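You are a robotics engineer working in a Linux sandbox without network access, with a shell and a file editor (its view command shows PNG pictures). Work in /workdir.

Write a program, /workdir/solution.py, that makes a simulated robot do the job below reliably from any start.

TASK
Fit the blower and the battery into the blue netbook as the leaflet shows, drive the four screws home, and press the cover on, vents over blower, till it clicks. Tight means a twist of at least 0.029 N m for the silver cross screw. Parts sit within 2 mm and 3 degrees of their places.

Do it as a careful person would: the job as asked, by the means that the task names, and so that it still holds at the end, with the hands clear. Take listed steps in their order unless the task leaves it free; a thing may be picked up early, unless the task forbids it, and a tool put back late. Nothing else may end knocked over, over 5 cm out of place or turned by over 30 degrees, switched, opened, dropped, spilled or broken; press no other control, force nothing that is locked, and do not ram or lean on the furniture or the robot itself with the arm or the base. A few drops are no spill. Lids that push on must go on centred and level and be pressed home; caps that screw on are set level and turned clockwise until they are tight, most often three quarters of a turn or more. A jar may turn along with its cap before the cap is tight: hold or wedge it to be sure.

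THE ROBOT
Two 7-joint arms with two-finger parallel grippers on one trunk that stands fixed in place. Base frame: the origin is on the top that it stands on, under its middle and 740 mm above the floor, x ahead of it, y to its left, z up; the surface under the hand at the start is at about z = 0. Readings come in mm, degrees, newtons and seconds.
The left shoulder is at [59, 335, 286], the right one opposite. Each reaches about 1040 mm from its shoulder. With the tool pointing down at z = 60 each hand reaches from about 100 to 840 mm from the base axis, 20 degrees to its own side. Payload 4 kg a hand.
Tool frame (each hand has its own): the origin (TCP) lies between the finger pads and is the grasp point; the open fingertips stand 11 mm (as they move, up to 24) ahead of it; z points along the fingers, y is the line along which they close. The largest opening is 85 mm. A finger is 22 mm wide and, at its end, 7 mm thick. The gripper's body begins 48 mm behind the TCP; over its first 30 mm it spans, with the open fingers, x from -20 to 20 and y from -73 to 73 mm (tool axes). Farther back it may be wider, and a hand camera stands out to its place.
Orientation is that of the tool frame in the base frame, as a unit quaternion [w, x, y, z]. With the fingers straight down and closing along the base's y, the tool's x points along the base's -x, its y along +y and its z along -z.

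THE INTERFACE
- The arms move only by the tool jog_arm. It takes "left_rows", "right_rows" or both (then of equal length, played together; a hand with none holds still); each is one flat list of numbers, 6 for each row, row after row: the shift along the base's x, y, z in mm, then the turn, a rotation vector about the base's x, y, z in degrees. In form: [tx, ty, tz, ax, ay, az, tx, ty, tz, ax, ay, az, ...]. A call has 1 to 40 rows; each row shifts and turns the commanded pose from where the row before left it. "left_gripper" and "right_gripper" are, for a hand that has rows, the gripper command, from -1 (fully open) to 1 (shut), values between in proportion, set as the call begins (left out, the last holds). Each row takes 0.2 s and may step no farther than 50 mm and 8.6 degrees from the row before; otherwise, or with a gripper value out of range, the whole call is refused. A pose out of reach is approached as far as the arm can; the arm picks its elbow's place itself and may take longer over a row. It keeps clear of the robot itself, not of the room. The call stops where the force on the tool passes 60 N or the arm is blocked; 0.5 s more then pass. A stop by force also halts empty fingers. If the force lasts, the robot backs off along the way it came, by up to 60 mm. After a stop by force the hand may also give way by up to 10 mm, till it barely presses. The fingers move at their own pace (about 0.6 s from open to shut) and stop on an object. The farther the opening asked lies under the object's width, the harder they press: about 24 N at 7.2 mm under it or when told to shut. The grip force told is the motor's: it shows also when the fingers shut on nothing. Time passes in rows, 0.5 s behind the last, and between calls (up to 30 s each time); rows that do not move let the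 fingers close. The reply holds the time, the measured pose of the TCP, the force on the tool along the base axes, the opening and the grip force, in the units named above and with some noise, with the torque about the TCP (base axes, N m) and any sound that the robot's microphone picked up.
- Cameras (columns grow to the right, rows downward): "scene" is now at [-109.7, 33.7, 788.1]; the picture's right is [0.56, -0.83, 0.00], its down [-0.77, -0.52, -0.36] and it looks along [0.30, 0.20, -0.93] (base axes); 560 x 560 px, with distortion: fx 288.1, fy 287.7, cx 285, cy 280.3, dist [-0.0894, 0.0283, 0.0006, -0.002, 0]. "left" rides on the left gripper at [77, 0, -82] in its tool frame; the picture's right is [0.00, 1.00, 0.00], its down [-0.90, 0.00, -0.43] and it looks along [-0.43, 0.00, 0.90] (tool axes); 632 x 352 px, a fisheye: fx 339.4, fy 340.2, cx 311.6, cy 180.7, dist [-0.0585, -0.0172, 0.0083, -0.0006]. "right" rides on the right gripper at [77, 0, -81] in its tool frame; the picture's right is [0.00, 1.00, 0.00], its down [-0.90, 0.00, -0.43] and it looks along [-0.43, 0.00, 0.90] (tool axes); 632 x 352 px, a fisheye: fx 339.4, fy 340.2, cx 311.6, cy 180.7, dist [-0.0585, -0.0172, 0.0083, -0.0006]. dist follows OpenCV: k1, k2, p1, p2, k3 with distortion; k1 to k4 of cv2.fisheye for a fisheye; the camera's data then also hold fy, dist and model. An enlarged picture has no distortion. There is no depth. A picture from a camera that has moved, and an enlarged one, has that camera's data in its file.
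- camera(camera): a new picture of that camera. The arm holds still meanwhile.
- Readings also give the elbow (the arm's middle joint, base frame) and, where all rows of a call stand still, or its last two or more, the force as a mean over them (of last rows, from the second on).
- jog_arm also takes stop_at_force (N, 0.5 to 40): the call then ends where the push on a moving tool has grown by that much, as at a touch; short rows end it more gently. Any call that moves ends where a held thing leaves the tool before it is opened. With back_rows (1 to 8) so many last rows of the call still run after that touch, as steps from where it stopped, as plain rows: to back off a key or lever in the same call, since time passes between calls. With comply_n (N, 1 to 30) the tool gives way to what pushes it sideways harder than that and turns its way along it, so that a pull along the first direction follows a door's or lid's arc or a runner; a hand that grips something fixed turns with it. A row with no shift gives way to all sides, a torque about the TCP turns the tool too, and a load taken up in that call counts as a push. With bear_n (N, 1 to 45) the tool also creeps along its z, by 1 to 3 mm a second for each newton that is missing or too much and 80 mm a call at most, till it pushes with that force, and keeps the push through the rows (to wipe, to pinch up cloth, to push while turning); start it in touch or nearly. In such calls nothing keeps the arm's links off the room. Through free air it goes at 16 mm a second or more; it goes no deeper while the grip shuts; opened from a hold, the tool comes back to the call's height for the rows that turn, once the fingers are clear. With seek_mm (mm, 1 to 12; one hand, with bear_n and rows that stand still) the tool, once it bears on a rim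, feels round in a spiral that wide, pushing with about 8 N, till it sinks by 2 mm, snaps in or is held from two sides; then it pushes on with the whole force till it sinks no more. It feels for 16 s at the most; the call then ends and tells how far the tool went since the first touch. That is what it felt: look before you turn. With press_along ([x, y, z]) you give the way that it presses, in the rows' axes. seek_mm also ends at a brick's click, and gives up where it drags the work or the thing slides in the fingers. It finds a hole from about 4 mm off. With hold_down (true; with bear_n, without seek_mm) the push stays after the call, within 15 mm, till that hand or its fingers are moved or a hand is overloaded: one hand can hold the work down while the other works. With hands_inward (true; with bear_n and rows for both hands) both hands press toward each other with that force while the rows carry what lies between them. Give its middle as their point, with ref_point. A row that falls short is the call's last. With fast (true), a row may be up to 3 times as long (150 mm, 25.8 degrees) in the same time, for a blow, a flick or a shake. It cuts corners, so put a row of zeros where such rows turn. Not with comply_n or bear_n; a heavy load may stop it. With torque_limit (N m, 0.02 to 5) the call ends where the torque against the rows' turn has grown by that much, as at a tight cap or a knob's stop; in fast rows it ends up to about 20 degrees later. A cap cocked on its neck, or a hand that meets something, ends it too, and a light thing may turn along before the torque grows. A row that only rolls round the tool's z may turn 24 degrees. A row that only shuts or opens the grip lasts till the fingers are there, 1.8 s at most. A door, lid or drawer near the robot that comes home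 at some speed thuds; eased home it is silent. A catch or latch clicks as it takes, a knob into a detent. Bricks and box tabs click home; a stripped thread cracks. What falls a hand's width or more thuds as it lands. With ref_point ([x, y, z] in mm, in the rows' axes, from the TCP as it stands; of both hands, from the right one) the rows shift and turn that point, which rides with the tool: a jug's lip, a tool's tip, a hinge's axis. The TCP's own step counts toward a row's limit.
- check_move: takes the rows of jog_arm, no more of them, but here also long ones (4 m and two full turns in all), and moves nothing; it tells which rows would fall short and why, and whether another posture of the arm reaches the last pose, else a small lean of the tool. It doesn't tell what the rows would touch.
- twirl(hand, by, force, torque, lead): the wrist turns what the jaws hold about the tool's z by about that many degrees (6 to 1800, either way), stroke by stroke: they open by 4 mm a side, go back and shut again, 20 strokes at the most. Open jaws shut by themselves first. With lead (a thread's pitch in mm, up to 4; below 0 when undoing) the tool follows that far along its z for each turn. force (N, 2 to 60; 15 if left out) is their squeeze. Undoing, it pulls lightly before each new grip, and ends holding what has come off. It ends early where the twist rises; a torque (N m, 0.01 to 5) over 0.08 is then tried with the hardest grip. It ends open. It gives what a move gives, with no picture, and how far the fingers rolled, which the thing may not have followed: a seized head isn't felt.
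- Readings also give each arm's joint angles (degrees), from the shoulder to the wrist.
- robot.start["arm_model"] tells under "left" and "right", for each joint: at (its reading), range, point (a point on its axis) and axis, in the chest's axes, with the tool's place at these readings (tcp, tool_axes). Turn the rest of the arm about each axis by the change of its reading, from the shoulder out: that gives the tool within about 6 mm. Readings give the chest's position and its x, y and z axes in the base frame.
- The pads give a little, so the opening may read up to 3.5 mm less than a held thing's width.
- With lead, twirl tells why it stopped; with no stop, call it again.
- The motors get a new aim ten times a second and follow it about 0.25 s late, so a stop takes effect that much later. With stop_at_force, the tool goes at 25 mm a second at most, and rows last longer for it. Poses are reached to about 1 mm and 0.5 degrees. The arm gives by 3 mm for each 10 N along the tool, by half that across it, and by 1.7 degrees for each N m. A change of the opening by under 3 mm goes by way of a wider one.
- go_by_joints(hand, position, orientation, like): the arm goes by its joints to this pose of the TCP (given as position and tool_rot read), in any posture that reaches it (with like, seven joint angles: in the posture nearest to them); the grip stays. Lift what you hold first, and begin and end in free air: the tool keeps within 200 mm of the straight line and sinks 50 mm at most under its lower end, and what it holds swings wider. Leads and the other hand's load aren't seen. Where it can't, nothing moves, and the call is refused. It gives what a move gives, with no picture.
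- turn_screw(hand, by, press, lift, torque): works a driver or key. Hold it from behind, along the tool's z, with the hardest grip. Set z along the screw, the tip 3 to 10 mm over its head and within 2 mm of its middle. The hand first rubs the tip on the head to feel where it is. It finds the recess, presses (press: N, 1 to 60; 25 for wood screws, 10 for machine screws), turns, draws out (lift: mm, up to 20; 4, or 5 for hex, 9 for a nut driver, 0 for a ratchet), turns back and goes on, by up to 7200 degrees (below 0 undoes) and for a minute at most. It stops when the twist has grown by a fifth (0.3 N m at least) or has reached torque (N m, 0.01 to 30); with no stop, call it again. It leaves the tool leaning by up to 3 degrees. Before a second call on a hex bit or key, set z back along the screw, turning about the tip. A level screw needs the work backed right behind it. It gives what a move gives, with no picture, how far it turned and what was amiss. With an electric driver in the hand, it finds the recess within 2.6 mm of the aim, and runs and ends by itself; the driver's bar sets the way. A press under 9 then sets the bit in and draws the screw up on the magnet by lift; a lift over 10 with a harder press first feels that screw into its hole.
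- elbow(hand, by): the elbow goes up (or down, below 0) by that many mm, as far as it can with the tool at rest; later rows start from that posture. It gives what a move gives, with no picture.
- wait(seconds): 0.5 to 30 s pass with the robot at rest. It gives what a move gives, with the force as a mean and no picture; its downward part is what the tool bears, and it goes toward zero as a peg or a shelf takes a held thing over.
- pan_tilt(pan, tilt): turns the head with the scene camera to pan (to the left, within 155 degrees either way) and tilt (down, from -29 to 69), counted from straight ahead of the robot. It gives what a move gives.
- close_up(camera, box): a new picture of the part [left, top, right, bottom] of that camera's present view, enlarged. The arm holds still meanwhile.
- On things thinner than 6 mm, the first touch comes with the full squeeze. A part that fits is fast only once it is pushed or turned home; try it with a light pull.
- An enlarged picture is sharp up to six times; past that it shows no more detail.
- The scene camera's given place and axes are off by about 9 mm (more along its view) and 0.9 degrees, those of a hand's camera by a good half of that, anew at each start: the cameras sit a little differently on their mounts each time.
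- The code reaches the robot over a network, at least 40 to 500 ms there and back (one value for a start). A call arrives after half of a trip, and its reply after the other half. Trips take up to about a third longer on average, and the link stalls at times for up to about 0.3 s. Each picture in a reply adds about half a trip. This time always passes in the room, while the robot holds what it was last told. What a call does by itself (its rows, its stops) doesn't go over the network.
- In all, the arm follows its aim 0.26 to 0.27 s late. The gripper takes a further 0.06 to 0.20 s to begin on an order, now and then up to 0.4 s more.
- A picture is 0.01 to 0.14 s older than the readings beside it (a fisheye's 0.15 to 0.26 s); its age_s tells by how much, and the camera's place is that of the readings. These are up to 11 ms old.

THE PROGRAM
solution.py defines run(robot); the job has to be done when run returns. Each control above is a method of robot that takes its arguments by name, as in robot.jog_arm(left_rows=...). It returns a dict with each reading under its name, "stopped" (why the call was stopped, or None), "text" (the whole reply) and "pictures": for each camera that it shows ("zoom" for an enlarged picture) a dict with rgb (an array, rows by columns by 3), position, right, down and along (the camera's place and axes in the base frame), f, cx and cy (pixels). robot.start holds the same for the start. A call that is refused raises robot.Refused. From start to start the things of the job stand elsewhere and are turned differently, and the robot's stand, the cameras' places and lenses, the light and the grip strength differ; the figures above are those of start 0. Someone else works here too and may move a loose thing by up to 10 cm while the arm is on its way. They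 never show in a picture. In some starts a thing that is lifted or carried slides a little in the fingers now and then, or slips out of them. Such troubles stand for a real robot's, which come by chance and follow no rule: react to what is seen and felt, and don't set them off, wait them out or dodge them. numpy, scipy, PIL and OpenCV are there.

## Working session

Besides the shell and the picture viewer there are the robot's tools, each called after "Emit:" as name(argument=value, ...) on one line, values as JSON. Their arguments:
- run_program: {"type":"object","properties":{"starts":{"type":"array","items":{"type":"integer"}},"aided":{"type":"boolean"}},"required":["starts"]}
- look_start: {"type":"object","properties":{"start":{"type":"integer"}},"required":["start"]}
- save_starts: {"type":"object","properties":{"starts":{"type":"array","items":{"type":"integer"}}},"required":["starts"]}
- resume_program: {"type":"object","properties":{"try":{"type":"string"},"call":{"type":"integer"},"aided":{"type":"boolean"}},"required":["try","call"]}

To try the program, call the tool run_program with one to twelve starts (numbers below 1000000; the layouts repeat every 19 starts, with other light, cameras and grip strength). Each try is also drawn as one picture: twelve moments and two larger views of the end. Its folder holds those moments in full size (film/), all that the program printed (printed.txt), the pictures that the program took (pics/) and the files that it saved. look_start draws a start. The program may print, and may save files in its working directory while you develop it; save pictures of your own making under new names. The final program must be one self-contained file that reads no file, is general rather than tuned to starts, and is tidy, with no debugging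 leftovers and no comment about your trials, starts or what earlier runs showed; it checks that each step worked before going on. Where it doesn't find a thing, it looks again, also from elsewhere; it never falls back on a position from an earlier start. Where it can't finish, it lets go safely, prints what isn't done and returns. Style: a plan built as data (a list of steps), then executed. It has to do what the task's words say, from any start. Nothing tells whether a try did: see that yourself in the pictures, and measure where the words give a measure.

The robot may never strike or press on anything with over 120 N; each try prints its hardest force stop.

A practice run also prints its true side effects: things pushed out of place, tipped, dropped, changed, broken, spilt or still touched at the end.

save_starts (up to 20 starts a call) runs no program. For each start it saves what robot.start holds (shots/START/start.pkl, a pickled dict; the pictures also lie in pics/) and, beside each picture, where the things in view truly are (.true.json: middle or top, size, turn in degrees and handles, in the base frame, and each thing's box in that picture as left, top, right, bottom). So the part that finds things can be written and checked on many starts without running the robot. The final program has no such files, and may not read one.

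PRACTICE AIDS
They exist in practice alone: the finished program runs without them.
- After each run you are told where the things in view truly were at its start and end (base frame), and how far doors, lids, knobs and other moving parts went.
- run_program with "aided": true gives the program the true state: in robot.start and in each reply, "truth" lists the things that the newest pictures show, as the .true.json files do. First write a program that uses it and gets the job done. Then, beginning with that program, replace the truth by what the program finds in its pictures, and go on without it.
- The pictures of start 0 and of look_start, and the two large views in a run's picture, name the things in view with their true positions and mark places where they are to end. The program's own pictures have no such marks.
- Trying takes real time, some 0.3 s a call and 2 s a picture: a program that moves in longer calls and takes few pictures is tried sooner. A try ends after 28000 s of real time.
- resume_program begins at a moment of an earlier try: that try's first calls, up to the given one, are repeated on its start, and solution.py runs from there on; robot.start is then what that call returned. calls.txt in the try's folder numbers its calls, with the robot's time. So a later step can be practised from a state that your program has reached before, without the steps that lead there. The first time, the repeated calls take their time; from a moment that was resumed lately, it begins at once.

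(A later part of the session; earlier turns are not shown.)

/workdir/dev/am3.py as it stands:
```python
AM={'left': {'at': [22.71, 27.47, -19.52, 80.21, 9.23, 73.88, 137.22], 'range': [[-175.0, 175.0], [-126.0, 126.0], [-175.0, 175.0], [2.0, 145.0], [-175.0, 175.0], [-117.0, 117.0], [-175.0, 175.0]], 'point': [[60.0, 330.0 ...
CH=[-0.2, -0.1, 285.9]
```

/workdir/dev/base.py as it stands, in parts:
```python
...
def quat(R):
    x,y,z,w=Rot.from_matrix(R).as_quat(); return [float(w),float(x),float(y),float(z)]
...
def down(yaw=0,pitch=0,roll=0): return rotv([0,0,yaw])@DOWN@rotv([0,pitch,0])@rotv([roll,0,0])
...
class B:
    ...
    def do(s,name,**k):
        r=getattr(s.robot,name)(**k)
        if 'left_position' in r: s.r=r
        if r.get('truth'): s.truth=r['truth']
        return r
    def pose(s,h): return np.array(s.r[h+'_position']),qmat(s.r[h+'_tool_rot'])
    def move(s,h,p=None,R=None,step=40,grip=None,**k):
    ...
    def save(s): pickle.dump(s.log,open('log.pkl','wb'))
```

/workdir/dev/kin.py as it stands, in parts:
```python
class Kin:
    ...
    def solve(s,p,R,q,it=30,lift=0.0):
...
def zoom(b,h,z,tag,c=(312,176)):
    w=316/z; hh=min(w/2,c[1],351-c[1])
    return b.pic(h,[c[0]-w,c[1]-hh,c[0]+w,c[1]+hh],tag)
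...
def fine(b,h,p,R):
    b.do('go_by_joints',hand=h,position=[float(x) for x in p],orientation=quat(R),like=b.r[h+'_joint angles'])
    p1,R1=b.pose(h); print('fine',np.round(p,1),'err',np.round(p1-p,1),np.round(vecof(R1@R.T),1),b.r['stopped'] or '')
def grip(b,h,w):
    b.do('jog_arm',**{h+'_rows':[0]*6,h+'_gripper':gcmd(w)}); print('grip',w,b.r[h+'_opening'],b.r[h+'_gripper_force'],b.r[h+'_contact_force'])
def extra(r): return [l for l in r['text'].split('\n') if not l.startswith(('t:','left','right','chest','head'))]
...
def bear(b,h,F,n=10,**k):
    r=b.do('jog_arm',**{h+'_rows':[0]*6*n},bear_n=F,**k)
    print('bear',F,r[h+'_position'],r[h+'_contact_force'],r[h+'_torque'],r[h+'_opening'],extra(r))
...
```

View /tmp/a.png

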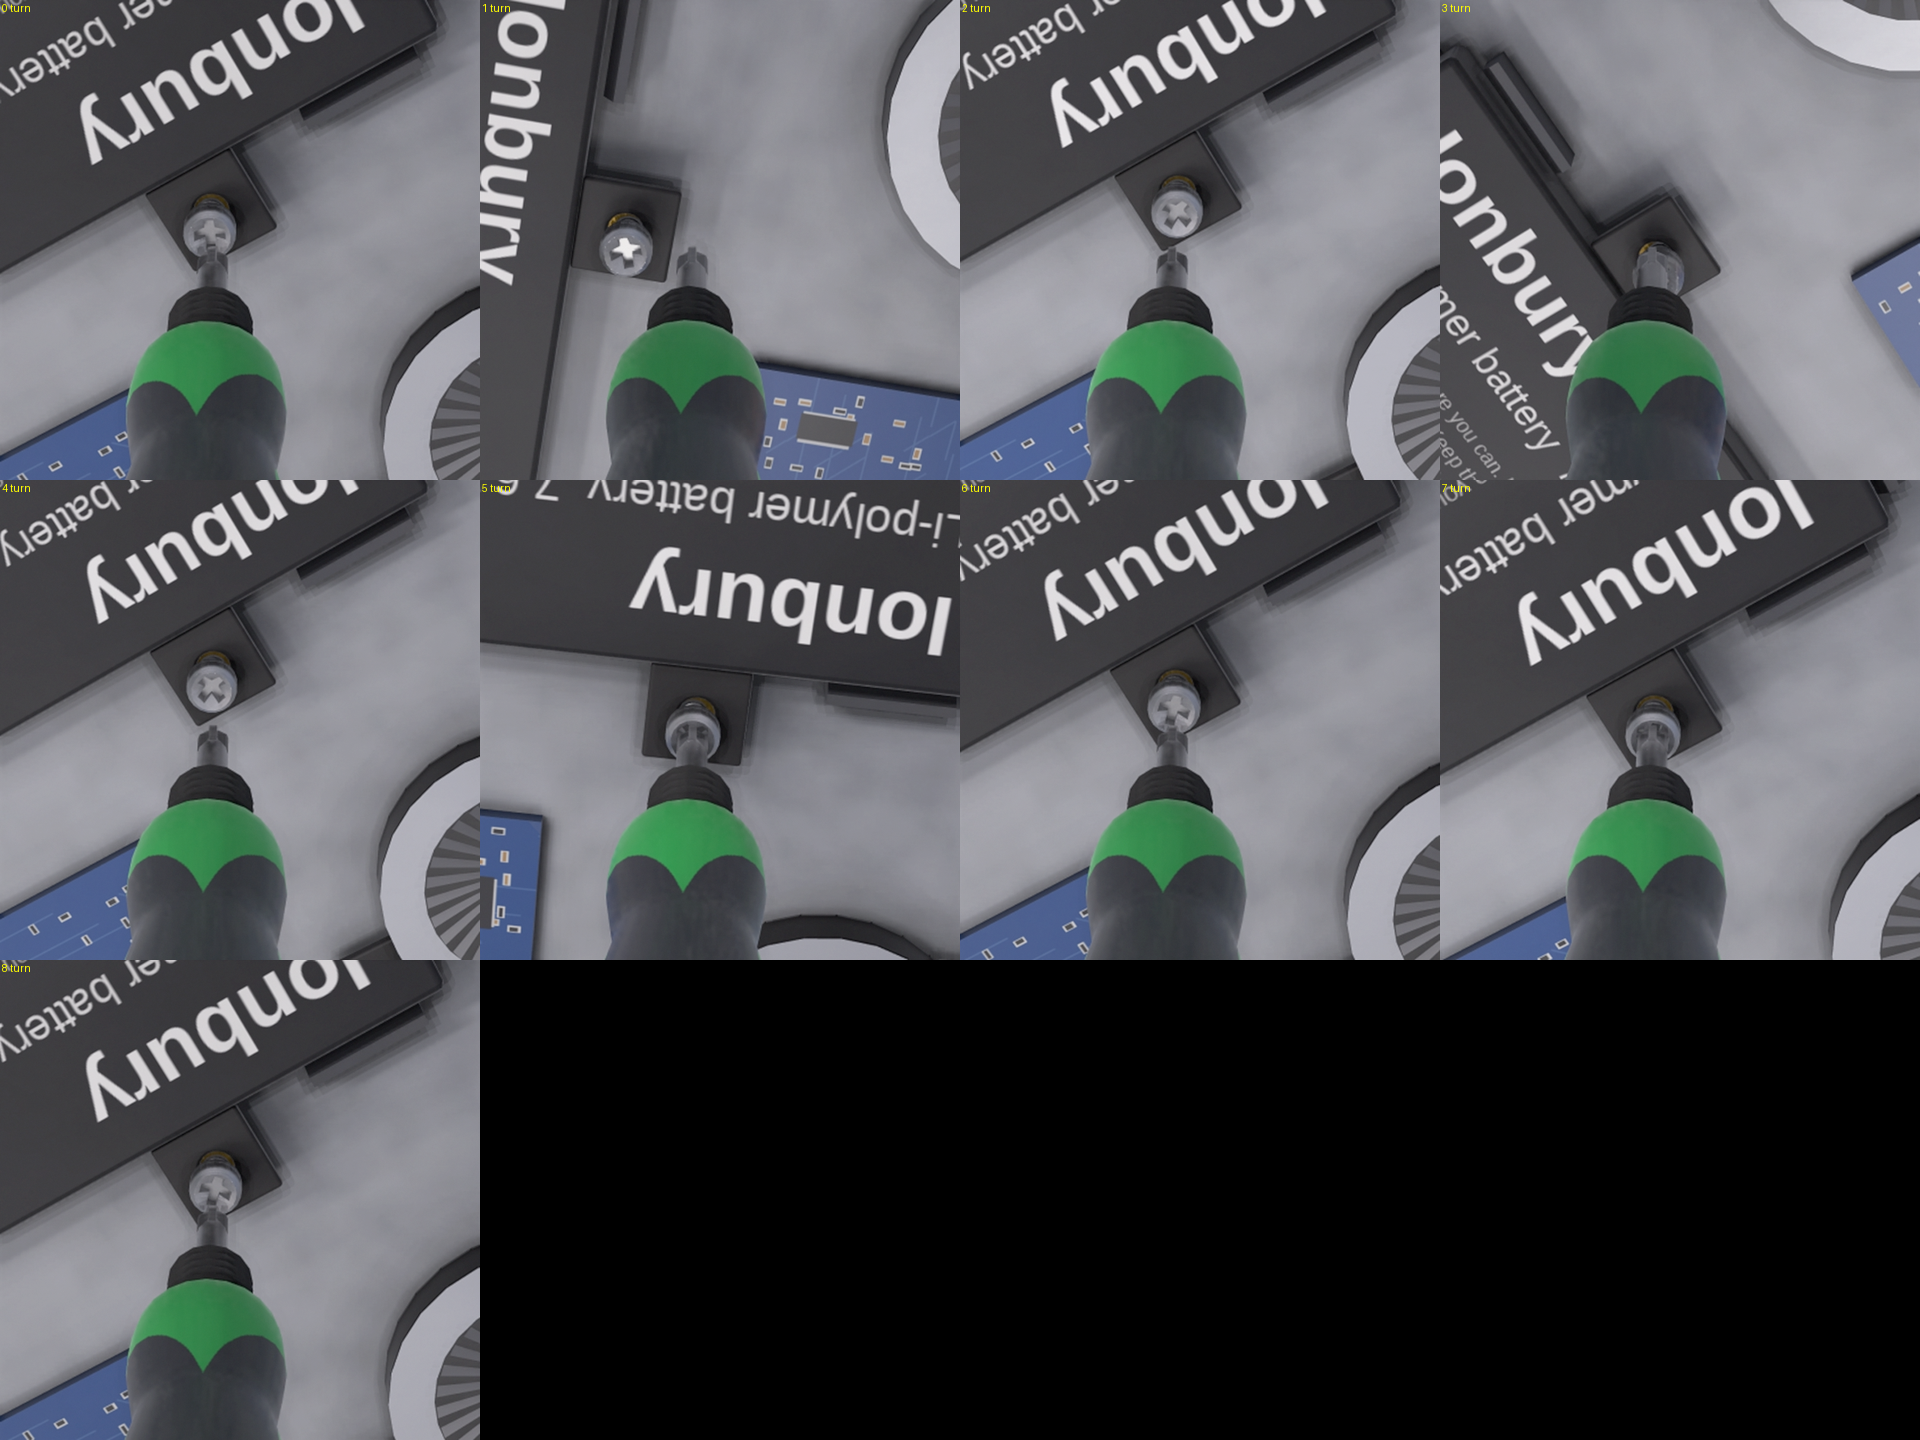

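```bash
cd /workdir/dev; cat > e11.py <<'EOF'
def goq(b,h,p,R,like):
    q,ok,_=b.K[h].solve(np.array(p,float),R,[like]); t=b.r['t']
    b.do('go_by_joints',hand=h,position=[float(x) for x in p],orientation=quat(R),like=[float(x) for x in q[0]])
    print('goq',ok,np.round(q[0]),b.r[h+'_joint angles'],b.r[h+'_elbow'],round(b.r['t']-t,1))
def run(robot):
    b=B(robot); b.K={h:Kin(AM[h],np.array(CH)) for h in('left','right')}
    def sc():
        zoom(b,h,6,'turn',(312,160)); print('   S',b.r[h+'_position'],[(t['centre'],t['yaw'],t['tilt']) for t in b.truth if 'cross screw' in t['name'] and t['centre'][1]>-60])
    h='right'
    D=np.array([322,-265,0.]); R=down(0); G=D+[0,0,112]
    goq(b,h,G+[0,0,100],R,[15,4,0,126,0,50,165])
    b.move(h,G+[0,0,30],R); fine(b,h,G,R); grip(b,h,0)
    b.move(h,G+[0,0,80],R,step=15)
    R=down(-90)
    H=[217.3,110.4]
    goq(b,h,[H[0],H[1],190],R,[70,28,0,92,0,60,20])
    for s in (1,1,1,-1,-1,-1,-1,-1,-1,1,1,1):
        t=b.r['t']; r=b.do('jog_arm',right_rows=[0,0,0,0,0,24*s]*2); print(s,round(r['t']-t,1),r['right_position'],r['right_joint angles'],r['right_elbow'],r['right_torque'],r['stopped'])
    goq(b,h,[H[0],H[1],190],R,[70,28,0,92,0,60,20])
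    fine(b,h,[H[0],H[1],106+33],R); sc()
    for i in range(2):
          t=b.r['t']
          r=b.do('turn_screw',hand=h,by=3600,press=10,lift=4,torque=0.06)
          print('turn',round(r['t']-t),r[h+'_position'],r[h+'_tool_rot'],r[h+'_contact_force'],r[h+'_joint angles'],extra(r),r['stopped'])
          sc()
          if r['stopped']:
            p,_=b.pose(h); b.move(h,p+[0,0,8]); goq(b,h,[H[0]+1.2,H[1],p[2]+9],R,[70,28,0,92,0,60,20]); sc()
    b.save()
EOF
cat base.py kin.py am3.py e11.py > ../solution.py
```

```text
(no output)
```

Emit:
resume_program(try="013_start3", call=70, aided=true)

```text
start 3: the program ran to its end; ended at 252 s after 31 calls; force stops 0; side effects: none; picture: runs/015_start3/film.png
truly, at the start (base frame, mm): netbook blower middle [315.0, -371.0, 4.0], turned 19.0 degrees; flat netbook battery middle [242.0, -154.0, 17.0], turned -2.0 degrees; silver cross screw middle [78.0, -205.0, 6.0], turned -175.0 degrees; silver cross screw middle [100.0, -46.0, 6.0], turned 157.0 degrees; silver cross screw middle [206.0, -261.0, 6.0], turned 149.0 degrees; blue netbook cover middle [371.0, 415.0, 23.0], turned 71.0 degrees; leaflet middle [521.0, 10.0, 133.0], turned -80.0 degrees; green cross screwdriver middle [322.0, -265.0, 70.0], turned -113.0 degrees; screwdriver foot middle [322.0, -265.0, 20.0], turned -113.0 degrees; blue netbook middle [235.0, 50.0, 13.0], turned -90.0 degrees; leaflet middle [429.0, -650.0, 133.0], turned -90.0 degrees; screw rail middle [150.0, -285.0, 9.0], turned -90.0 degrees; new case fan middle [170.0, -450.0, 5.0], turned -90.0 degrees; mini computer lid middle [215.0, -620.0, 63.0], turned -90.0 degrees
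truly, at the end (base frame, mm): netbook blower middle [277.0, 136.0, 14.0], turned -90.0 degrees; flat netbook battery middle [190.0, 51.0, 15.0], turned -90.0 degrees; silver cross screw middle [217.0, 110.0, 21.0], turned 156.0 degrees; blue netbook cover middle [371.0, 415.0, 23.0], turned 71.0 degrees; green cross screwdriver middle [213.0, 76.0, 30.0], turned 47.0 degrees; blue netbook middle [234.0, 50.0, 13.0], turned -90.0 degrees; battery rest middle [242.0, -161.0, 6.0], turned -2.0 degrees; leaflet middle [535.0, 21.0, 133.0], turned -85.0 degrees; screwdriver foot middle [321.0, -265.0, 20.0], turned -113.0 degrees; screw rail middle [150.0, -285.0, 9.0], turned -90.0 degrees
, 191.4] [51.2, 29.8, -26.5, 92.8, 14.5, 60.5, 58.1] [192.9, -174.7, 650.0] [0.01, 0.01, 0.02] None
-1 1.2 [226.0, 102.7, 190.5] [75.3, 27.0, 9.5, 94.0, -5.0, 59.0, 27.5] [114.6, -147.4, 659.6] [0.0, 0.03, 0.01] None
-1 1.3 [225.8, 102.2, 191.4] [98.9, 32.0, 46.5, 94.8, -25.5, 64.0, -1.7] [33.6, -107.2, 641.1] [0.02, 0.01, 0.03] None
-1 1.3 [225.0, 102.9, 190.7] [111.5, 44.5, 74.8, 95.0, -44.0, 75.5, -33.0] [-41.1, -46.9, 583.9] [-0.01, 0.02, 0.01] None
-1 1.6 [225.8, 102.4, 191.2] [111.4, 44.8, 75.4, 94.9, -44.4, 76.2, -80.7] [-39.7, -44.4, 583.0] [-0.01, -0.03, 0.0] None
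1 1.3 [225.7, 102.9, 191.7] [95.7, 30.8, 40.9, 94.3, -21.8, 63.1, -52.9] [44.5, -110.2, 645.7] [0.01, -0.03, -0.02] None
1 1.3 [226.3, 103.0, 191.5] [72.1, 27.0, 4.5, 93.6, -2.1, 59.3, -23.0] [126.0, -149.7, 658.5] [0.03, 0.01, -0.03] None
1 1.2 [226.6, 103.2, 191.7] [48.0, 31.0, -32.2, 92.6, 18.5, 61.5, 6.8] [206.8, -175.9, 648.0] [0.04, 0.01, 0.01] None
goq [ True] [70. 28. -0. 92.  0. 60. 20.] [69.4, 27.8, -1.0, 92.6, 0.4, 59.5, 19.4] [134.9, -150.1, 658.6] 2.4
fine [217.3 110.4 139. ] err [-0.3 -0.2 -0.1] [-0.   0.2 -0. ] 
   S [217.0, 110.2, 138.9] [([217.0, 110.0, 21.0], 156.0, 0), ([213.0, 76.0, 30.0], 47.0, 90)]
turn 0 [217.0, 110.2, 139.1] [-0.001, 0.707, 0.707, 0.0] [0.6, -0.2, -0.1] [65.9, 32.0, -6.4, 96.6, 4.2, 51.6, 16.1] ['stops so far: 1, the hardest at 60 N', 'turned: 0.0', 'stopped: shut, and nothing is held'] shut, and nothing is held
   S [217.0, 110.2, 139.1] [([217.0, 110.0, 21.0], 156.0, 0), ([213.0, 76.0, 30.0], 47.0, 90)]
move right [217.  110.2 147.1] err [ 0.2 -0.1  0.4] [0. 0. 0.] q [65.8, 31.2, -6.5, 96.0, 4.1, 52.9, 16.2] 
goq [ True] [70. 31. -0. 96.  0. 53. 20.] [67.8, 31.1, -3.2, 95.9, 1.9, 53.0, 18.3] [147.3, -133.9, 644.9] 1.1
   S [218.8, 110.2, 148.3] [([217.0, 110.0, 21.0], 156.0, 0), ([213.0, 76.0, 30.0], 47.0, 90)]
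turn 0 [218.8, 110.3, 148.4] [-0.001, 0.707, 0.707, 0.0] [0.3, -0.2, -0.6] [67.8, 31.1, -3.2, 95.9, 1.9, 53.0, 18.3] ['stops so far: 1, the hardest at 60 N', 'turned: 0.0', 'stopped: shut, and nothing is held'] shut, and nothing is held
   S [218.8, 110.3, 148.4] [([217.0, 110.0, 21.0], 156.0, 0), ([213.0, 76.0, 30.0], 47.0, 90)]
move right [218.8 110.3 156.4] err [-0.4  0.6 -0.8] [0. 0. 0.] q [69.0, 30.4, -1.5, 95.3, 0.8, 54.2, 19.2] 
goq [ True] [70. 30. -0. 95.  0. 55. 20.] [69.0, 30.3, -1.6, 95.2, 0.8, 54.5, 19.2] [140.4, -135.5, 649.0] 0.9
   S [218.3, 110.5, 157.6] [([217.0, 110.0, 21.0], 156.0, 0), ([213.0, 76.0, 30.0], 47.0, 90)]
```

```bash
cd /workdir/dev; head -14 ../runs/015_start3/printed.txt | cut -c1-400
```

```text
goq [ True] [ 14.   2.   1. 124.  -0.  54. 166.] [12.6, 2.0, -1.0, 124.0, 0.0, 53.9, 166.5] [77.8, -332.8, 704.3] 14.8
move right [ 322. -265.  142.] err [0.1 0.3 1. ] [0.   0.   0.11] q [12.5, 10.5, -1.4, 131.4, 0.4, 38.2, 166.0] 
fine [ 322. -265.  112.] err [-0.4 -0.6  0. ] [0.  0.1 0. ] 
grip 0 22.7 43.3 [-0.5, -0.2, 0.6]
move right [ 322. -265.  192.] err [0.5 0.6 1. ] [0. 0. 0.] q [1.9, 4.6, -12.6, 125.7, 1.3, 49.8, 164.6] 
goq [ True] [70. 28. -0. 92.  0. 60. 20.] [68.0, 27.2, -1.3, 93.4, 0.6, 59.3, 22.7] [138.1, -152.4, 659.8] 7.7
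1 1.2 [226.4, 103.5, 191.8] [44.9, 32.4, -37.2, 92.2, 21.3, 62.5, 52.5] [221.9, -177.0, 642.1] [-0.01, -0.02, -0.01] None
1 1.2 [226.9, 102.8, 191.9] [29.8, 47.0, -71.5, 91.8, 45.8, 74.9, 79.8] [324.4, -185.2, 575.0] [-0.02, 0.03, -0.01] None
1 1.4 [226.5, 102.4, 191.5] [28.3, 61.8, -91.9, 91.6, 61.6, 90.9, 115.3] [390.1, -164.5, 492.4] [0.01, -0.02, -0.03] None
-1 1.2 [226.0, 102.9, 191.4] [33.1, 41.7, -61.6, 91.7, 38.1, 70.1, 85.7] [296.1, -187.2, 604.1] [-0.01, 0.03, 0.01] None
-1 1.3 [226.2, 102.6, 191.4] [51.2, 29.8, -26.5, 92.8, 14.5, 60.5, 58.1] [192.9, -174.7, 650.0] [0.01, 0.01, 0.02] None
-1 1.2 [226.0, 102.7, 190.5] [75.3, 27.0, 9.5, 94.0, -5.0, 59.0, 27.5] [114.6, -147.4, 659.6] [0.0, 0.03, 0.01] None
-1 1.3 [225.8, 102.2, 191.4] [98.9, 32.0, 46.5, 94.8, -25.5, 64.0, -1.7] [33.6, -107.2, 641.1] [0.02, 0.01, 0.03] None
-1 1.3 [225.0, 102.9, 190.7] [111.5, 44.5, 74.8, 95.0, -44.0, 75.5, -33.0] [-41.1, -46.9, 583.9] [-0.01, 0.02, 0.01] None
```

```bash
cd /workdir/dev; python3 - <<'EOF'
s=open('e11.py').read()
s=s.replace("round(b.r['t']-t,1))\ndef run","round(b.r['t']-t,1),b.r[h+'_opening'],extra(b.r))\ndef run")
a=s.index("    for s in (1,1,1"); z=s.index("    fine(b,h,[H[0],H[1],106+33]")
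s=s[:a]+s[z:]
open('e11.py','w').write(s)
EOF
cat base.py kin.py am3.py e11.py > ../solution.py
```

```text
(no output)
```

Emit:
resume_program(try="013_start3", call=70, aided=true)

```text
start 3: the program ran to its end; ended at 234 s after 18 calls; force stops 0; side effects: none; picture: runs/016_start3/film.png
truly, at the start (base frame, mm): netbook blower middle [315.0, -371.0, 4.0], turned 19.0 degrees; flat netbook battery middle [242.0, -154.0, 17.0], turned -2.0 degrees; silver cross screw middle [78.0, -205.0, 6.0], turned -175.0 degrees; silver cross screw middle [100.0, -46.0, 6.0], turned 157.0 degrees; silver cross screw middle [206.0, -261.0, 6.0], turned 149.0 degrees; blue netbook cover middle [371.0, 415.0, 23.0], turned 71.0 degrees; leaflet middle [521.0, 10.0, 133.0], turned -80.0 degrees; green cross screwdriver middle [322.0, -265.0, 70.0], turned -113.0 degrees; screwdriver foot middle [322.0, -265.0, 20.0], turned -113.0 degrees; blue netbook middle [235.0, 50.0, 13.0], turned -90.0 degrees; leaflet middle [429.0, -650.0, 133.0], turned -90.0 degrees; screw rail middle [150.0, -285.0, 9.0], turned -90.0 degrees; new case fan middle [170.0, -450.0, 5.0], turned -90.0 degrees; mini computer lid middle [215.0, -620.0, 63.0], turned -90.0 degrees
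truly, at the end (base frame, mm): netbook blower middle [277.0, 136.0, 14.0], turned -90.0 degrees; flat netbook battery middle [190.0, 51.0, 15.0], turned -90.0 degrees; silver cross screw middle [217.0, 110.0, 21.0], turned 154.0 degrees; blue netbook cover middle [371.0, 415.0, 23.0], turned 71.0 degrees; blue netbook middle [234.0, 50.0, 13.0], turned -90.0 degrees; battery rest middle [242.0, -161.0, 6.0], turned -2.0 degrees; leaflet middle [536.0, 21.0, 133.0], turned -85.0 degrees; green cross screwdriver middle [375.0, -134.0, 11.0], turned -137.0 degrees; screwdriver foot middle [322.0, -265.0, 20.0], turned -113.0 degrees; screw rail middle [150.0, -285.0, 9.0], turned -90.0 degrees
goq [ True] [ 14.   2.   1. 124.  -0.  54. 166.] [3.0, 2.5, -10.9, 123.6, 0.6, 53.9, 165.6] [79.8, -335.8, 704.3] 14.8 44.8 ['stops so far: 1, the hardest at 60 N']
move right [ 322. -265.  142.] err [-1.   0.6  1.7] [0.   0.34 0.34] q [4.1, 10.8, -11.2, 131.0, 3.3, 38.7, 162.7] 
fine [ 322. -265.  112.] err [ 0.3  0.2 -0.1] [-0.2  0.  -0.1] 
grip 0 22.7 43.3 [-0.4, -0.2, 0.7]
move right [ 322. -265.  192.] err [-0.3  0.4  0.5] [0.23 0.   0.  ] q [-6.7, 5.0, -21.5, 125.7, 2.1, 49.6, 163.8] 
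goq [ True] [70. 28. -0. 92.  0. 60. 20.] [45.3, 20.8, -7.8, 102.7, 1.3, 56.8, 64.8] [168.3, -229.9, 679.4] 5.5 0.2 ['stops so far: 1, the hardest at 60 N', 'stopped (right hand): the held thing left the tool; the commanded pose is now the measured one']
fine [217.3 110.4 139. ] err [0.  0.2 0.3] [ 0.  0. -0.] 
   S [217.3, 110.6, 139.3] [([217.0, 110.0, 21.0], 154.0, 0)]
turn 0 [217.3, 110.4, 139.2] [-0.001, 0.707, 0.707, 0.001] [0.5, 0.3, -0.2] [74.5, 31.6, 6.5, 96.9, -4.4, 51.7, 23.9] ['stops so far: 1, the hardest at 60 N', 'turned: 0.0', 'stopped: shut, and nothing is held'] shut, and nothing is held
   S [217.3, 110.4, 139.2] [([217.0, 110.0, 21.0], 154.0, 0)]
move right [217.3 110.4 147.2] err [ 0.5 -0.2  0.6] [0. 0. 0.] q [74.4, 30.9, 6.5, 96.3, -4.3, 53.0, 23.8] 
goq [ True] [70. 31. -0. 96.  0. 53. 20.] [69.9, 31.0, -0.1, 96.0, 0.0, 52.9, 20.1] [140.0, -127.8, 645.8] 1.2 0.2 ['stops so far: 1, the hardest at 60 N']
   S [219.0, 110.8, 147.7] [([217.0, 110.0, 21.0], 154.0, 0)]
turn 0 [218.8, 110.7, 147.6] [-0.001, 0.707, 0.707, 0.001] [0.4, -0.4, -1.2] [69.9, 31.0, -0.1, 96.0, 0.0, 52.9, 20.1] ['stops so far: 1, the hardest at 60 N', 'turned: 0.0', 'stopped: shut, and nothing is held'] shut, and nothing is held
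   S [218.8, 110.7, 147.6] [([217.0, 110.0, 21.0], 154.0, 0)]
move right [218.8 110.7 155.6] err [-0.3 -0.7  0.5] [0. 0. 0.] q [69.9, 30.3, -0.2, 95.5, 0.0, 54.2, 20.0] 
goq [ True] [70. 30. -0. 95.  0. 54. 20.] [69.9, 30.3, -0.2, 95.4, 0.0, 54.2, 20.0] [137.3, -130.6, 647.2] 0.9 0.2 ['stops so far: 1, the hardest at 60 N']
   S [218.5, 110.0, 156.0] [([217.0, 110.0, 21.0], 154.0, 0)]
```

```bash
cd /workdir/dev; sed -i 's/R=down(0); G=D+\[0,0,112\]/R=down(-23); G=D+[0,0,112]/; s/\[15,4,0,126,0,50,165\]/[15,4,0,126,0,50,143]/' e11.py; cat base.py kin.py am3.py e11.py > ../solution.py
```

```text
(no output)
```

Emit:
resume_program(try="013_start3", call=70, aided=true)

```text
start 3: the program ran to its end; ended at 334 s after 12 calls; force stops 0; side effects: nb driver is still touched; picture: runs/017_start3/film.png
truly, at the start (base frame, mm): netbook blower middle [315.0, -371.0, 4.0], turned 19.0 degrees; flat netbook battery middle [242.0, -154.0, 17.0], turned -2.0 degrees; silver cross screw middle [78.0, -205.0, 6.0], turned -175.0 degrees; silver cross screw middle [100.0, -46.0, 6.0], turned 157.0 degrees; silver cross screw middle [206.0, -261.0, 6.0], turned 149.0 degrees; blue netbook cover middle [371.0, 415.0, 23.0], turned 71.0 degrees; leaflet middle [521.0, 10.0, 133.0], turned -80.0 degrees; green cross screwdriver middle [322.0, -265.0, 70.0], turned -113.0 degrees; screwdriver foot middle [322.0, -265.0, 20.0], turned -113.0 degrees; blue netbook middle [235.0, 50.0, 13.0], turned -90.0 degrees; leaflet middle [429.0, -650.0, 133.0], turned -90.0 degrees; screw rail middle [150.0, -285.0, 9.0], turned -90.0 degrees; new case fan middle [170.0, -450.0, 5.0], turned -90.0 degrees; mini computer lid middle [215.0, -620.0, 63.0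], turned -90.0 degrees
truly, at the end (base frame, mm): netbook blower middle [277.0, 136.0, 14.0], turned -90.0 degrees; flat netbook battery middle [190.0, 51.0, 15.0], turned -90.0 degrees; silver cross screw middle [217.0, 111.0, 18.0], turned 91.0 degrees; blue netbook cover middle [371.0, 415.0, 23.0], turned 71.0 degrees; green cross screwdriver middle [216.0, 110.0, 90.0], turned 2.0 degrees; blue netbook middle [234.0, 51.0, 13.0], turned -90.0 degrees; battery rest middle [242.0, -161.0, 6.0], turned -2.0 degrees; leaflet middle [535.0, 21.0, 133.0], turned -85.0 degrees; screwdriver foot middle [322.0, -265.0, 20.0], turned -113.0 degrees; screw rail middle [150.0, -285.0, 9.0], turned -90.0 degrees
goq [ True] [ 14.   2.   1. 124.  -0.  54. 143.] [2.1, 2.7, -12.3, 123.4, 1.0, 54.2, 141.8] [81.8, -335.8, 704.3] 13.7 44.8 ['stops so far: 1, the hardest at 60 N']
move right [ 322. -265.  142.] err [ 0.3 -0.2  1.6] [ 0.31 -0.18  0.16] q [2.7, 10.8, -12.1, 131.2, 3.1, 38.1, 140.1] 
fine [ 322. -265.  112.] err [-0.6 -0.1 -0.4] [-0.2  0.3  0.2] 
grip 0 21.1 43.3 [-0.3, -0.3, 0.4]
move right [ 322. -265.  192.] err [-0.3  0.6  1.7] [ 0.25  0.07 -0.32] q [-2.8, 4.6, -17.3, 125.6, 1.5, 49.9, 141.3] 
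goq [ True] [70. 28. -0. 92.  0. 60. 20.] [68.3, 27.8, -2.7, 92.5, 1.2, 59.6, 18.9] [138.4, -150.1, 659.0] 7.1 21.1 ['stops so far: 1, the hardest at 60 N']
fine [217.3 110.4 139. ] err [-0.2 -0.2  0.3] [-0.2  0.1  0.2] 
   S [217.1, 110.2, 139.3] [([217.0, 110.0, 21.0], 154.0, 0), ([217.0, 109.0, 94.0], -179.0, 0)]
turn 59 [216.4, 109.1, 137.3] [0.0, -0.643, 0.766, -0.002] [0.6, -0.8, -0.2] [71.3, 31.8, 1.4, 97.0, -0.6, 51.4, -169.8] ['stops so far: 1, the hardest at 60 N', 'turned: 576.0'] None
   S [216.4, 109.1, 137.3] [([217.0, 111.0, 19.0], 168.0, 0), ([217.0, 110.0, 91.0], -10.0, 1)]
turn 48 [215.8, 109.6, 135.4] [0.001, 0.72, -0.694, 0.003] [-0.6, -0.3, -0.6] [61.9, 33.0, -12.9, 96.5, 9.1, 51.8, -166.4] ['stops so far: 1, the hardest at 60 N', 'turned: 818.0'] None
   S [215.8, 109.6, 135.4] [([217.0, 111.0, 18.0], 91.0, 0), ([216.0, 110.0, 90.0], 2.0, 1)]
```

```bash
cd /workdir/dev; tail -3 ../runs/017_start3/calls.txt; cat > e12.py <<'EOF'
def run(robot):
    b=B(robot); b.K={h:Kin(AM[h],np.array(CH)) for h in('left','right')}
    def sc():
        zoom(b,h,6,'turn',(312,160)); print('   S',b.r[h+'_position'],[(t['centre'],t['yaw'],t['tilt'],t['foot_top_z']) for t in b.truth if 'cross screw' in t['name'] and t['centre'][1]>-60])
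    h='right'
    b.do('wait',seconds=0.5)
    n=0
    for i in range(7):
          t=b.r['t']
          r=b.do('turn_screw',hand=h,by=3600,press=10,lift=4,torque=0.05)
          print('turn',round(r['t']-t),r[h+'_position'],r[h+'_tool_rot'],r[h+'_contact_force'],r[h+'_torque'],r[h+'_joint angles'],extra(r),r['stopped'])
          sc()
          if r['stopped']: n+=1
          if n==3: break
    b.save()
EOF
cat base.py kin.py am3.py e12.py > ../solution.py
```

```text
80 285.7 s close_up
81 333.8 s turn_screw
82 333.9 s close_up
```

Emit:
resume_program(try="017_start3", call=81, aided=true)

```text
start 3: the program ran to its end; ended at 394 s after 7 calls; force stops 0; side effects: nb driver is still touched; picture: runs/018_start3/film.png
truly, at the start (base frame, mm): netbook blower middle [315.0, -371.0, 4.0], turned 19.0 degrees; flat netbook battery middle [242.0, -154.0, 17.0], turned -2.0 degrees; silver cross screw middle [78.0, -205.0, 6.0], turned -175.0 degrees; silver cross screw middle [100.0, -46.0, 6.0], turned 157.0 degrees; silver cross screw middle [206.0, -261.0, 6.0], turned 149.0 degrees; blue netbook cover middle [371.0, 415.0, 23.0], turned 71.0 degrees; leaflet middle [521.0, 10.0, 133.0], turned -80.0 degrees; green cross screwdriver middle [322.0, -265.0, 70.0], turned -113.0 degrees; screwdriver foot middle [322.0, -265.0, 20.0], turned -113.0 degrees; blue netbook middle [235.0, 50.0, 13.0], turned -90.0 degrees; leaflet middle [429.0, -650.0, 133.0], turned -90.0 degrees; screw rail middle [150.0, -285.0, 9.0], turned -90.0 degrees; new case fan middle [170.0, -450.0, 5.0], turned -90.0 degrees; mini computer lid middle [215.0, -620.0, 63.0], turned -90.0 degrees
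truly, at the end (base frame, mm): netbook blower middle [277.0, 136.0, 14.0], turned -90.0 degrees; flat netbook battery middle [190.0, 51.0, 15.0], turned -90.0 degrees; silver cross screw middle [78.0, -205.0, 6.0], turned -175.0 degrees; silver cross screw middle [217.0, 111.0, 16.0], turned 113.0 degrees; silver cross screw middle [206.0, -261.0, 6.0], turned 149.0 degrees; blue netbook cover middle [371.0, 415.0, 23.0], turned 71.0 degrees; green cross screwdriver middle [216.0, 111.0, 83.0], turned 111.0 degrees; blue netbook middle [234.0, 51.0, 13.0], turned -90.0 degrees; battery rest middle [242.0, -161.0, 6.0], turned -2.0 degrees; leaflet middle [535.0, 21.0, 133.0], turned -85.0 degrees; screwdriver foot middle [322.0, -265.0, 20.0], turned -113.0 degrees; screw rail middle [150.0, -285.0, 9.0], turned -90.0 degrees
turn 43 [217.3, 109.9, 125.4] [-0.005, 0.945, 0.326, 0.002] [0.1, -0.3, 0.8] [0.04, -0.02, -0.02] [40.9, 42.0, -47.6, 97.1, 36.2, 56.7, -63.4] ['stops so far: 1, the hardest at 60 N', 'turned: 680.0', 'stopped: the twist has grown'] the twist has grown
   S [217.3, 109.9, 125.4] [([217.0, 111.0, 16.0], 135.0, 0, [10.0, 22.0]), ([217.0, 110.0, 83.0], 128.0, 1, [19.0, 148.0])]
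turn 8 [216.8, 110.8, 125.6] [0.001, 0.966, 0.258, 0.003] [0.3, 0.1, 0.7] [0.03, -0.02, -0.03] [43.3, 41.1, -44.2, 96.5, 33.8, 56.5, -69.9] ['stops so far: 1, the hardest at 60 N', 'turned: 0.0', 'stopped: the twist has grown'] the twist has grown
   S [216.8, 110.8, 125.6] [([217.0, 111.0, 16.0], 124.0, 0, [10.0, 22.0]), ([216.0, 110.0, 83.0], 120.0, 0, [19.0, 148.0])]
turn 8 [216.9, 111.0, 125.6] [0.002, 0.982, 0.187, 0.002] [-1.0, -0.3, 0.7] [-0.02, 0.05, 0.03] [45.1, 40.0, -40.8, 96.4, 31.1, 55.6, -76.0] ['stops so far: 1, the hardest at 60 N', 'turned: 0.0', 'stopped: the twist has grown'] the twist has grown
   S [216.9, 111.0, 125.6] [([217.0, 111.0, 16.0], 113.0, 0, [10.0, 22.0]), ([216.0, 111.0, 83.0], 111.0, 0, [19.0, 148.0])]
```

```bash
cd /workdir/dev; tail -8 ../runs/018_start3/calls.txt; cat > e13.py <<'EOF'
def run(robot):
    b=B(robot); b.K={h:Kin(AM[h],np.array(CH)) for h in('left','right')}
    def sc():
        zoom(b,h,6,'turn',(312,160)); print('   S',b.r[h+'_position'],[(t['centre'],t['yaw'],t['tilt'],t['foot_top_z']) for t in b.truth if 'cross screw' in t['name'] and t['centre'][1]>-60])
    h='right'
    b.do('wait',seconds=0.5); sc()
    for T in (0.03,0.03,0.04,0.05,0.06,0.08,0.1,0.13,0.16,0.2,0.3):
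          t=b.r['t']
          r=b.do('turn_screw',hand=h,by=200,press=10 if T<0.1 else 20,lift=4,torque=T)
          print('turn',T,round(r['t']-t),r[h+'_position'],r[h+'_joint angles'][6],extra(r)[1:])
          sc()
    b.save()
EOF
cat base.py kin.py am3.py e13.py > ../solution.py
```

```text
81 334.3 s turn_screw
82 335.5 s wait
83 378.2 s turn_screw
84 378.4 s close_up
85 386.1 s turn_screw
86 386.2 s close_up
87 393.9 s turn_screw
88 394.1 s close_up
```

Emit:
resume_program(try="018_start3", call=83, aided=true)

```text
start 3: the program ran to its end; ended at 476 s after 24 calls; force stops 0; side effects: nb driver is still touched; picture: runs/019_start3/film.png
truly, at the start (base frame, mm): netbook blower middle [315.0, -371.0, 4.0], turned 19.0 degrees; flat netbook battery middle [242.0, -154.0, 17.0], turned -2.0 degrees; silver cross screw middle [78.0, -205.0, 6.0], turned -175.0 degrees; silver cross screw middle [100.0, -46.0, 6.0], turned 157.0 degrees; silver cross screw middle [206.0, -261.0, 6.0], turned 149.0 degrees; blue netbook cover middle [371.0, 415.0, 23.0], turned 71.0 degrees; leaflet middle [521.0, 10.0, 133.0], turned -80.0 degrees; green cross screwdriver middle [322.0, -265.0, 70.0], turned -113.0 degrees; screwdriver foot middle [322.0, -265.0, 20.0], turned -113.0 degrees; blue netbook middle [235.0, 50.0, 13.0], turned -90.0 degrees; leaflet middle [429.0, -650.0, 133.0], turned -90.0 degrees; screw rail middle [150.0, -285.0, 9.0], turned -90.0 degrees; new case fan middle [170.0, -450.0, 5.0], turned -90.0 degrees; mini computer lid middle [215.0, -620.0, 63.0], turned -90.0 degrees
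truly, at the end (base frame, mm): netbook blower middle [277.0, 136.0, 14.0], turned -90.0 degrees; flat netbook battery middle [191.0, 51.0, 15.0], turned -90.0 degrees; silver cross screw middle [78.0, -205.0, 6.0], turned -175.0 degrees; silver cross screw middle [217.0, 111.0, 16.0], turned 37.0 degrees; silver cross screw middle [10.0, -190.0, 6.0], turned 178.0 degrees; blue netbook cover middle [371.0, 415.0, 23.0], turned 71.0 degrees; green cross screwdriver middle [217.0, 111.0, 83.0], turned -145.0 degrees; blue netbook middle [234.0, 51.0, 13.0], turned -90.0 degrees; battery rest middle [242.0, -161.0, 6.0], turned -2.0 degrees; leaflet middle [535.0, 21.0, 133.0], turned -85.0 degrees; screwdriver foot middle [322.0, -265.0, 20.0], turned -113.0 degrees; screw rail middle [150.0, -285.0, 9.0], turned -90.0 degrees
   S [215.9, 110.3, 125.3] [([217.0, 111.0, 16.0], 135.0, 0, [10.0, 23.0]), ([216.0, 110.0, 83.0], 129.0, 1, [19.0, 148.0])]
turn 0.03 8 [217.3, 110.5, 125.5] -66.6 ['turned: 0.0', 'stopped: the twist has grown']
   S [217.3, 110.5, 125.5] [([217.0, 111.0, 16.0], 125.0, 0, [10.0, 22.0]), ([217.0, 110.0, 83.0], 123.0, 0, [19.0, 148.0])]
turn 0.03 8 [217.2, 110.7, 125.5] -72.4 ['turned: 0.0', 'stopped: the twist has grown']
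   S [217.2, 110.7, 125.5] [([217.0, 111.0, 16.0], 120.0, 0, [10.0, 22.0]), ([217.0, 110.0, 83.0], 115.0, 0, [19.0, 148.0])]
turn 0.04 8 [216.9, 110.5, 125.5] -78.0 ['turned: 0.0', 'stopped: the twist has grown']
   S [216.9, 110.5, 125.5] [([217.0, 111.0, 16.0], 112.0, 0, [10.0, 22.0]), ([216.0, 110.0, 83.0], 108.0, 0, [19.0, 148.0])]
turn 0.05 8 [216.5, 110.9, 125.4] -84.2 ['turned: 0.0', 'stopped: the twist has grown']
   S [216.5, 110.9, 125.4] [([217.0, 111.0, 16.0], 105.0, 0, [10.0, 22.0]), ([216.0, 111.0, 83.0], 100.0, 1, [19.0, 148.0])]
turn 0.06 16 [216.9, 111.1, 125.4] 63.6 ['turned: 0.0', 'stopped: the twist has grown']
   S [216.9, 111.1, 125.4] [([217.0, 111.0, 16.0], 95.0, 0, [10.0, 22.0]), ([217.0, 111.0, 83.0], -87.0, 1, [19.0, 148.0])]
turn 0.08 9 [217.2, 110.1, 125.5] 54.7 ['turned: 0.0', 'stopped: the twist has grown']
   S [217.2, 110.1, 125.5] [([217.0, 111.0, 16.0], 84.0, 0, [10.0, 22.0]), ([218.0, 110.0, 83.0], -98.0, 1, [19.0, 148.0])]
turn 0.1 8 [216.6, 111.2, 125.5] 45.5 ['turned: 0.0', 'stopped: the twist has grown']
   S [216.6, 111.2, 125.5] [([217.0, 111.0, 16.0], 76.0, 0, [10.0, 22.0]), ([217.0, 111.0, 83.0], -109.0, 0, [19.0, 148.0])]
turn 0.13 8 [215.8, 111.4, 125.7] 40.2 ['turned: 0.0', 'stopped: the twist has grown']
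   S [215.8, 111.4, 125.7] [([217.0, 111.0, 16.0], 68.0, 0, [10.0, 22.0]), ([217.0, 111.0, 83.0], -115.0, 0, [19.0, 148.0])]
turn 0.16 8 [216.3, 111.3, 125.7] 32.8 ['turned: 0.0', 'stopped: the twist has grown']
   S [216.3, 111.3, 125.7] [([217.0, 111.0, 16.0], 57.0, 0, [10.0, 22.0]), ([217.0, 111.0, 83.0], -125.0, 0, [19.0, 148.0])]
turn 0.2 8 [215.7, 110.2, 125.5] 23.8 ['turned: 0.0', 'stopped: the twist has grown']
   S [215.7, 110.2, 125.5] [([217.0, 111.0, 16.0], 48.0, 0, [10.0, 22.0]), ([217.0, 110.0, 83.0], -135.0, 1, [19.0, 148.0])]
turn 0.3 8 [215.8, 110.9, 125.4] 15.3 ['turned: 4.0', 'stopped: the twist has grown']
   S [215.8, 110.9, 125.4] [([217.0, 111.0, 16.0], 37.0, 0, [10.0, 22.0]), ([217.0, 111.0, 83.0], -145.0, 0, [19.0, 148.0])]
```

```bash
cd /workdir/dev; cat > e14.py <<'EOF'
def run(robot):
    b=B(robot); b.K={h:Kin(AM[h],np.array(CH)) for h in('left','right')}
    def sc():
        zoom(b,h,6,'turn',(312,160)); return [(t['centre'][2],t['yaw']) for t in b.truth if 'cross screw' in t['name'] and t['centre'][1]>-60]
    h='right'
    r=b.do('wait',seconds=3); print(r['right_torque'],r['right_contact_force'],sc())
    bear(b,h,10)
    for i in range(34):
        a=-1 if i<14 else -10
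        r=b.do('jog_arm',right_rows=[0,0,0,0,0,a/2]*2+[0]*6*10)
        print(r['right_position'],r['right_joint angles'][6],r['right_torque'],r['right_contact_force'],sc(),extra(r)[1:])
    b.save()
EOF
cat base.py kin.py am3.py e14.py > ../solution.py
```

```text
(no output)
```

Emit:
resume_program(try="018_start3", call=83, aided=true)

```text
start 3: the program ran to its end; ended at 494 s after 71 calls; force stops 0; side effects: nb driver is still touched; picture: runs/020_start3/film.png
truly, at the start (base frame, mm): netbook blower middle [315.0, -371.0, 4.0], turned 19.0 degrees; flat netbook battery middle [242.0, -154.0, 17.0], turned -2.0 degrees; silver cross screw middle [78.0, -205.0, 6.0], turned -175.0 degrees; silver cross screw middle [100.0, -46.0, 6.0], turned 157.0 degrees; silver cross screw middle [206.0, -261.0, 6.0], turned 149.0 degrees; blue netbook cover middle [371.0, 415.0, 23.0], turned 71.0 degrees; leaflet middle [521.0, 10.0, 133.0], turned -80.0 degrees; green cross screwdriver middle [322.0, -265.0, 70.0], turned -113.0 degrees; screwdriver foot middle [322.0, -265.0, 20.0], turned -113.0 degrees; blue netbook middle [235.0, 50.0, 13.0], turned -90.0 degrees; leaflet middle [429.0, -650.0, 133.0], turned -90.0 degrees; screw rail middle [150.0, -285.0, 9.0], turned -90.0 degrees; new case fan middle [170.0, -450.0, 5.0], turned -90.0 degrees; mini computer lid middle [215.0, -620.0, 63.0], turned -90.0 degrees
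truly, at the end (base frame, mm): netbook blower middle [277.0, 136.0, 14.0], turned -90.0 degrees; flat netbook battery middle [191.0, 52.0, 15.0], turned -90.0 degrees; silver cross screw middle [217.0, 111.0, 16.0], turned -33.0 degrees; blue netbook cover middle [371.0, 415.0, 23.0], turned 71.0 degrees; green cross screwdriver middle [218.0, 111.0, 83.0], turned -42.0 degrees; blue netbook middle [234.0, 51.0, 13.0], turned -90.0 degrees; battery rest middle [242.0, -161.0, 6.0], turned -2.0 degrees; leaflet middle [535.0, 21.0, 133.0], turned -85.0 degrees; screwdriver foot middle [322.0, -265.0, 20.0], turned -113.0 degrees; screw rail middle [150.0, -285.0, 9.0], turned -90.0 degrees
3.0, 119.0)] []
[216.2, 110.3, 125.3] -74.7 [-0.06, 0.07, 0.03] [-1.3, -1.3, 7.8] [(16.0, 126.0), (83.0, 118.0)] []
[216.4, 110.2, 125.3] -75.2 [-0.07, 0.06, 0.03] [-1.2, -0.8, 7.9] [(16.0, 126.0), (83.0, 117.0)] []
[216.3, 110.7, 125.3] -76.1 [-0.16, 0.06, 0.04] [-0.5, -2.0, 7.7] [(16.0, 124.0), (83.0, 116.0)] []
[216.3, 110.5, 125.3] -77.2 [-0.16, 0.08, 0.01] [-0.1, -0.7, 8.5] [(16.0, 123.0), (83.0, 115.0)] []
[216.4, 110.4, 125.3] -77.8 [-0.02, 0.06, 0.05] [-0.9, 0.0, 8.9] [(16.0, 123.0), (83.0, 114.0)] []
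[216.6, 110.2, 125.3] -85.6 [-0.08, 0.02, 0.02] [-0.3, -0.4, 9.6] [(16.0, 113.0), (83.0, 104.0)] []
[216.4, 110.7, 125.3] -94.8 [-0.08, -0.01, 0.06] [0.3, -1.1, 8.9] [(16.0, 102.0), (83.0, 94.0)] []
[215.8, 110.4, 125.3] -102.8 [-0.01, 0.0, 0.1] [-0.4, -1.2, 10.0] [(16.0, 93.0), (83.0, 85.0)] []
[216.5, 110.5, 125.5] -110.6 [-0.06, 0.03, 0.13] [-0.7, -0.7, 7.2] [(16.0, 83.0), (83.0, 74.0)] []
[216.4, 111.0, 125.5] -118.4 [-0.1, 0.05, 0.18] [-0.6, -1.0, 7.3] [(16.0, 73.0), (83.0, 65.0)] []
[216.3, 110.9, 125.5] -127.5 [-0.1, 0.07, 0.16] [-0.9, -0.2, 9.9] [(16.0, 63.0), (83.0, 55.0)] []
[216.7, 110.8, 125.5] -135.3 [-0.1, 0.0, 0.27] [-1.1, -0.9, 8.6] [(16.0, 53.0), (83.0, 45.0)] []
[216.4, 110.9, 125.5] -143.3 [-0.05, -0.07, 0.37] [0.6, -0.6, 8.4] [(16.0, 44.0), (83.0, 35.0)] []
[216.5, 111.6, 125.4] -151.3 [-0.07, 0.01, 0.27] [-0.7, -0.5, 7.2] [(16.0, 34.0), (83.0, 25.0)] []
[216.4, 111.3, 125.4] -159.9 [-0.05, -0.11, 0.43] [2.2, 0.2, 7.0] [(16.0, 24.0), (83.0, 16.0)] []
[216.2, 111.5, 125.4] -163.4 [-0.06, -0.06, 0.6] [0.1, -1.4, 7.5] [(16.0, 15.0), (83.0, 6.0)] []
[217.0, 111.5, 125.4] -166.6 [-0.07, -0.03, 0.39] [-0.4, -0.4, 9.6] [(16.0, 5.0), (83.0, -4.0)] []
[217.1, 111.9, 125.3] -170.2 [-0.04, 0.02, 0.4] [0.2, 0.6, 6.8] [(16.0, -4.0), (83.0, -13.0)] []
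[216.9, 111.6, 125.3] -174.2 [-0.04, -0.08, 0.37] [0.2, -0.6, 7.2] [(16.0, -14.0), (83.0, -23.0)] []
[217.2, 111.7, 125.3] -175.0 [0.03, 0.02, 0.35] [-0.8, -1.1, 7.4] [(16.0, -23.0), (83.0, -32.0)] []
[217.6, 112.2, 125.3] -174.5 [-0.09, 0.0, 0.46] [-0.6, -0.6, 11.1] [(16.0, -31.0), (83.0, -39.0)] []
[217.2, 111.7, 125.4] -175.4 [0.01, -0.08, 0.44] [1.6, 0.0, 8.9] [(16.0, -33.0), (83.0, -42.0)] []
[217.6, 111.6, 125.4] -174.7 [-0.02, -0.08, 0.67] [-0.2, -0.2, 10.1] [(16.0, -33.0), (83.0, -42.0)] []
[217.6, 111.6, 125.4] -174.8 [-0.01, -0.08, 0.59] [0.4, -0.8, 10.8] [(16.0, -33.0), (83.0, -42.0)] []
[217.6, 111.6, 125.4] -174.9 [-0.04, -0.06, 0.57] [0.2, 0.0, 10.3] [(16.0, -33.0), (83.0, -42.0)] []
```

```bash
cd /workdir/dev; head -12 ../runs/020_start3/printed.txt
```

```text
[0.0, -0.02, -0.01] [0.0, 0.2, 0.7] [(16.0, 134.0), (83.0, 128.0)]
bear 10 [216.0, 110.5, 125.2] [-0.4, -2.3, 7.7] [-0.19, 0.01, -0.03] 21.3 ['stops so far: 1, the hardest at 60 N']
[216.1, 110.1, 125.2] -67.5 [-0.21, 0.04, 0.01] [-1.4, -1.5, 9.9] [(16.0, 134.0), (83.0, 127.0)] []
[215.9, 110.6, 125.3] -68.1 [-0.18, 0.07, 0.03] [-1.2, -1.1, 10.3] [(16.0, 134.0), (83.0, 126.0)] []
[216.2, 110.6, 125.3] -68.9 [-0.19, 0.1, 0.01] [-0.4, -2.1, 8.5] [(16.0, 133.0), (83.0, 125.0)] []
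[216.3, 110.4, 125.3] -69.6 [-0.22, 0.1, 0.02] [-1.0, -1.7, 10.5] [(16.0, 132.0), (83.0, 124.0)] []
[216.3, 110.3, 125.3] -70.5 [-0.04, -0.03, -0.01] [0.5, -0.4, 8.3] [(16.0, 131.0), (83.0, 123.0)] []
[216.0, 110.4, 125.3] -71.3 [-0.15, -0.02, 0.0] [-0.3, -1.2, 8.1] [(16.0, 130.0), (83.0, 122.0)] []
[216.0, 110.8, 125.3] -72.3 [-0.15, 0.08, 0.04] [-0.4, -1.4, 10.5] [(16.0, 129.0), (83.0, 121.0)] []
[216.1, 110.8, 125.3] -73.1 [-0.17, 0.06, -0.01] [-0.1, -2.3, 11.0] [(16.0, 128.0), (83.0, 120.0)] []
[216.1, 110.6, 125.3] -73.9 [0.03, 0.02, 0.03] [-1.1, -0.3, 8.0] [(16.0, 127.0), (83.0, 119.0)] []
[216.2, 110.3, 125.3] -74.7 [-0.06, 0.07, 0.03] [-1.3, -1.3, 7.8] [(16.0, 126.0), (83.0, 118.0)] []
```

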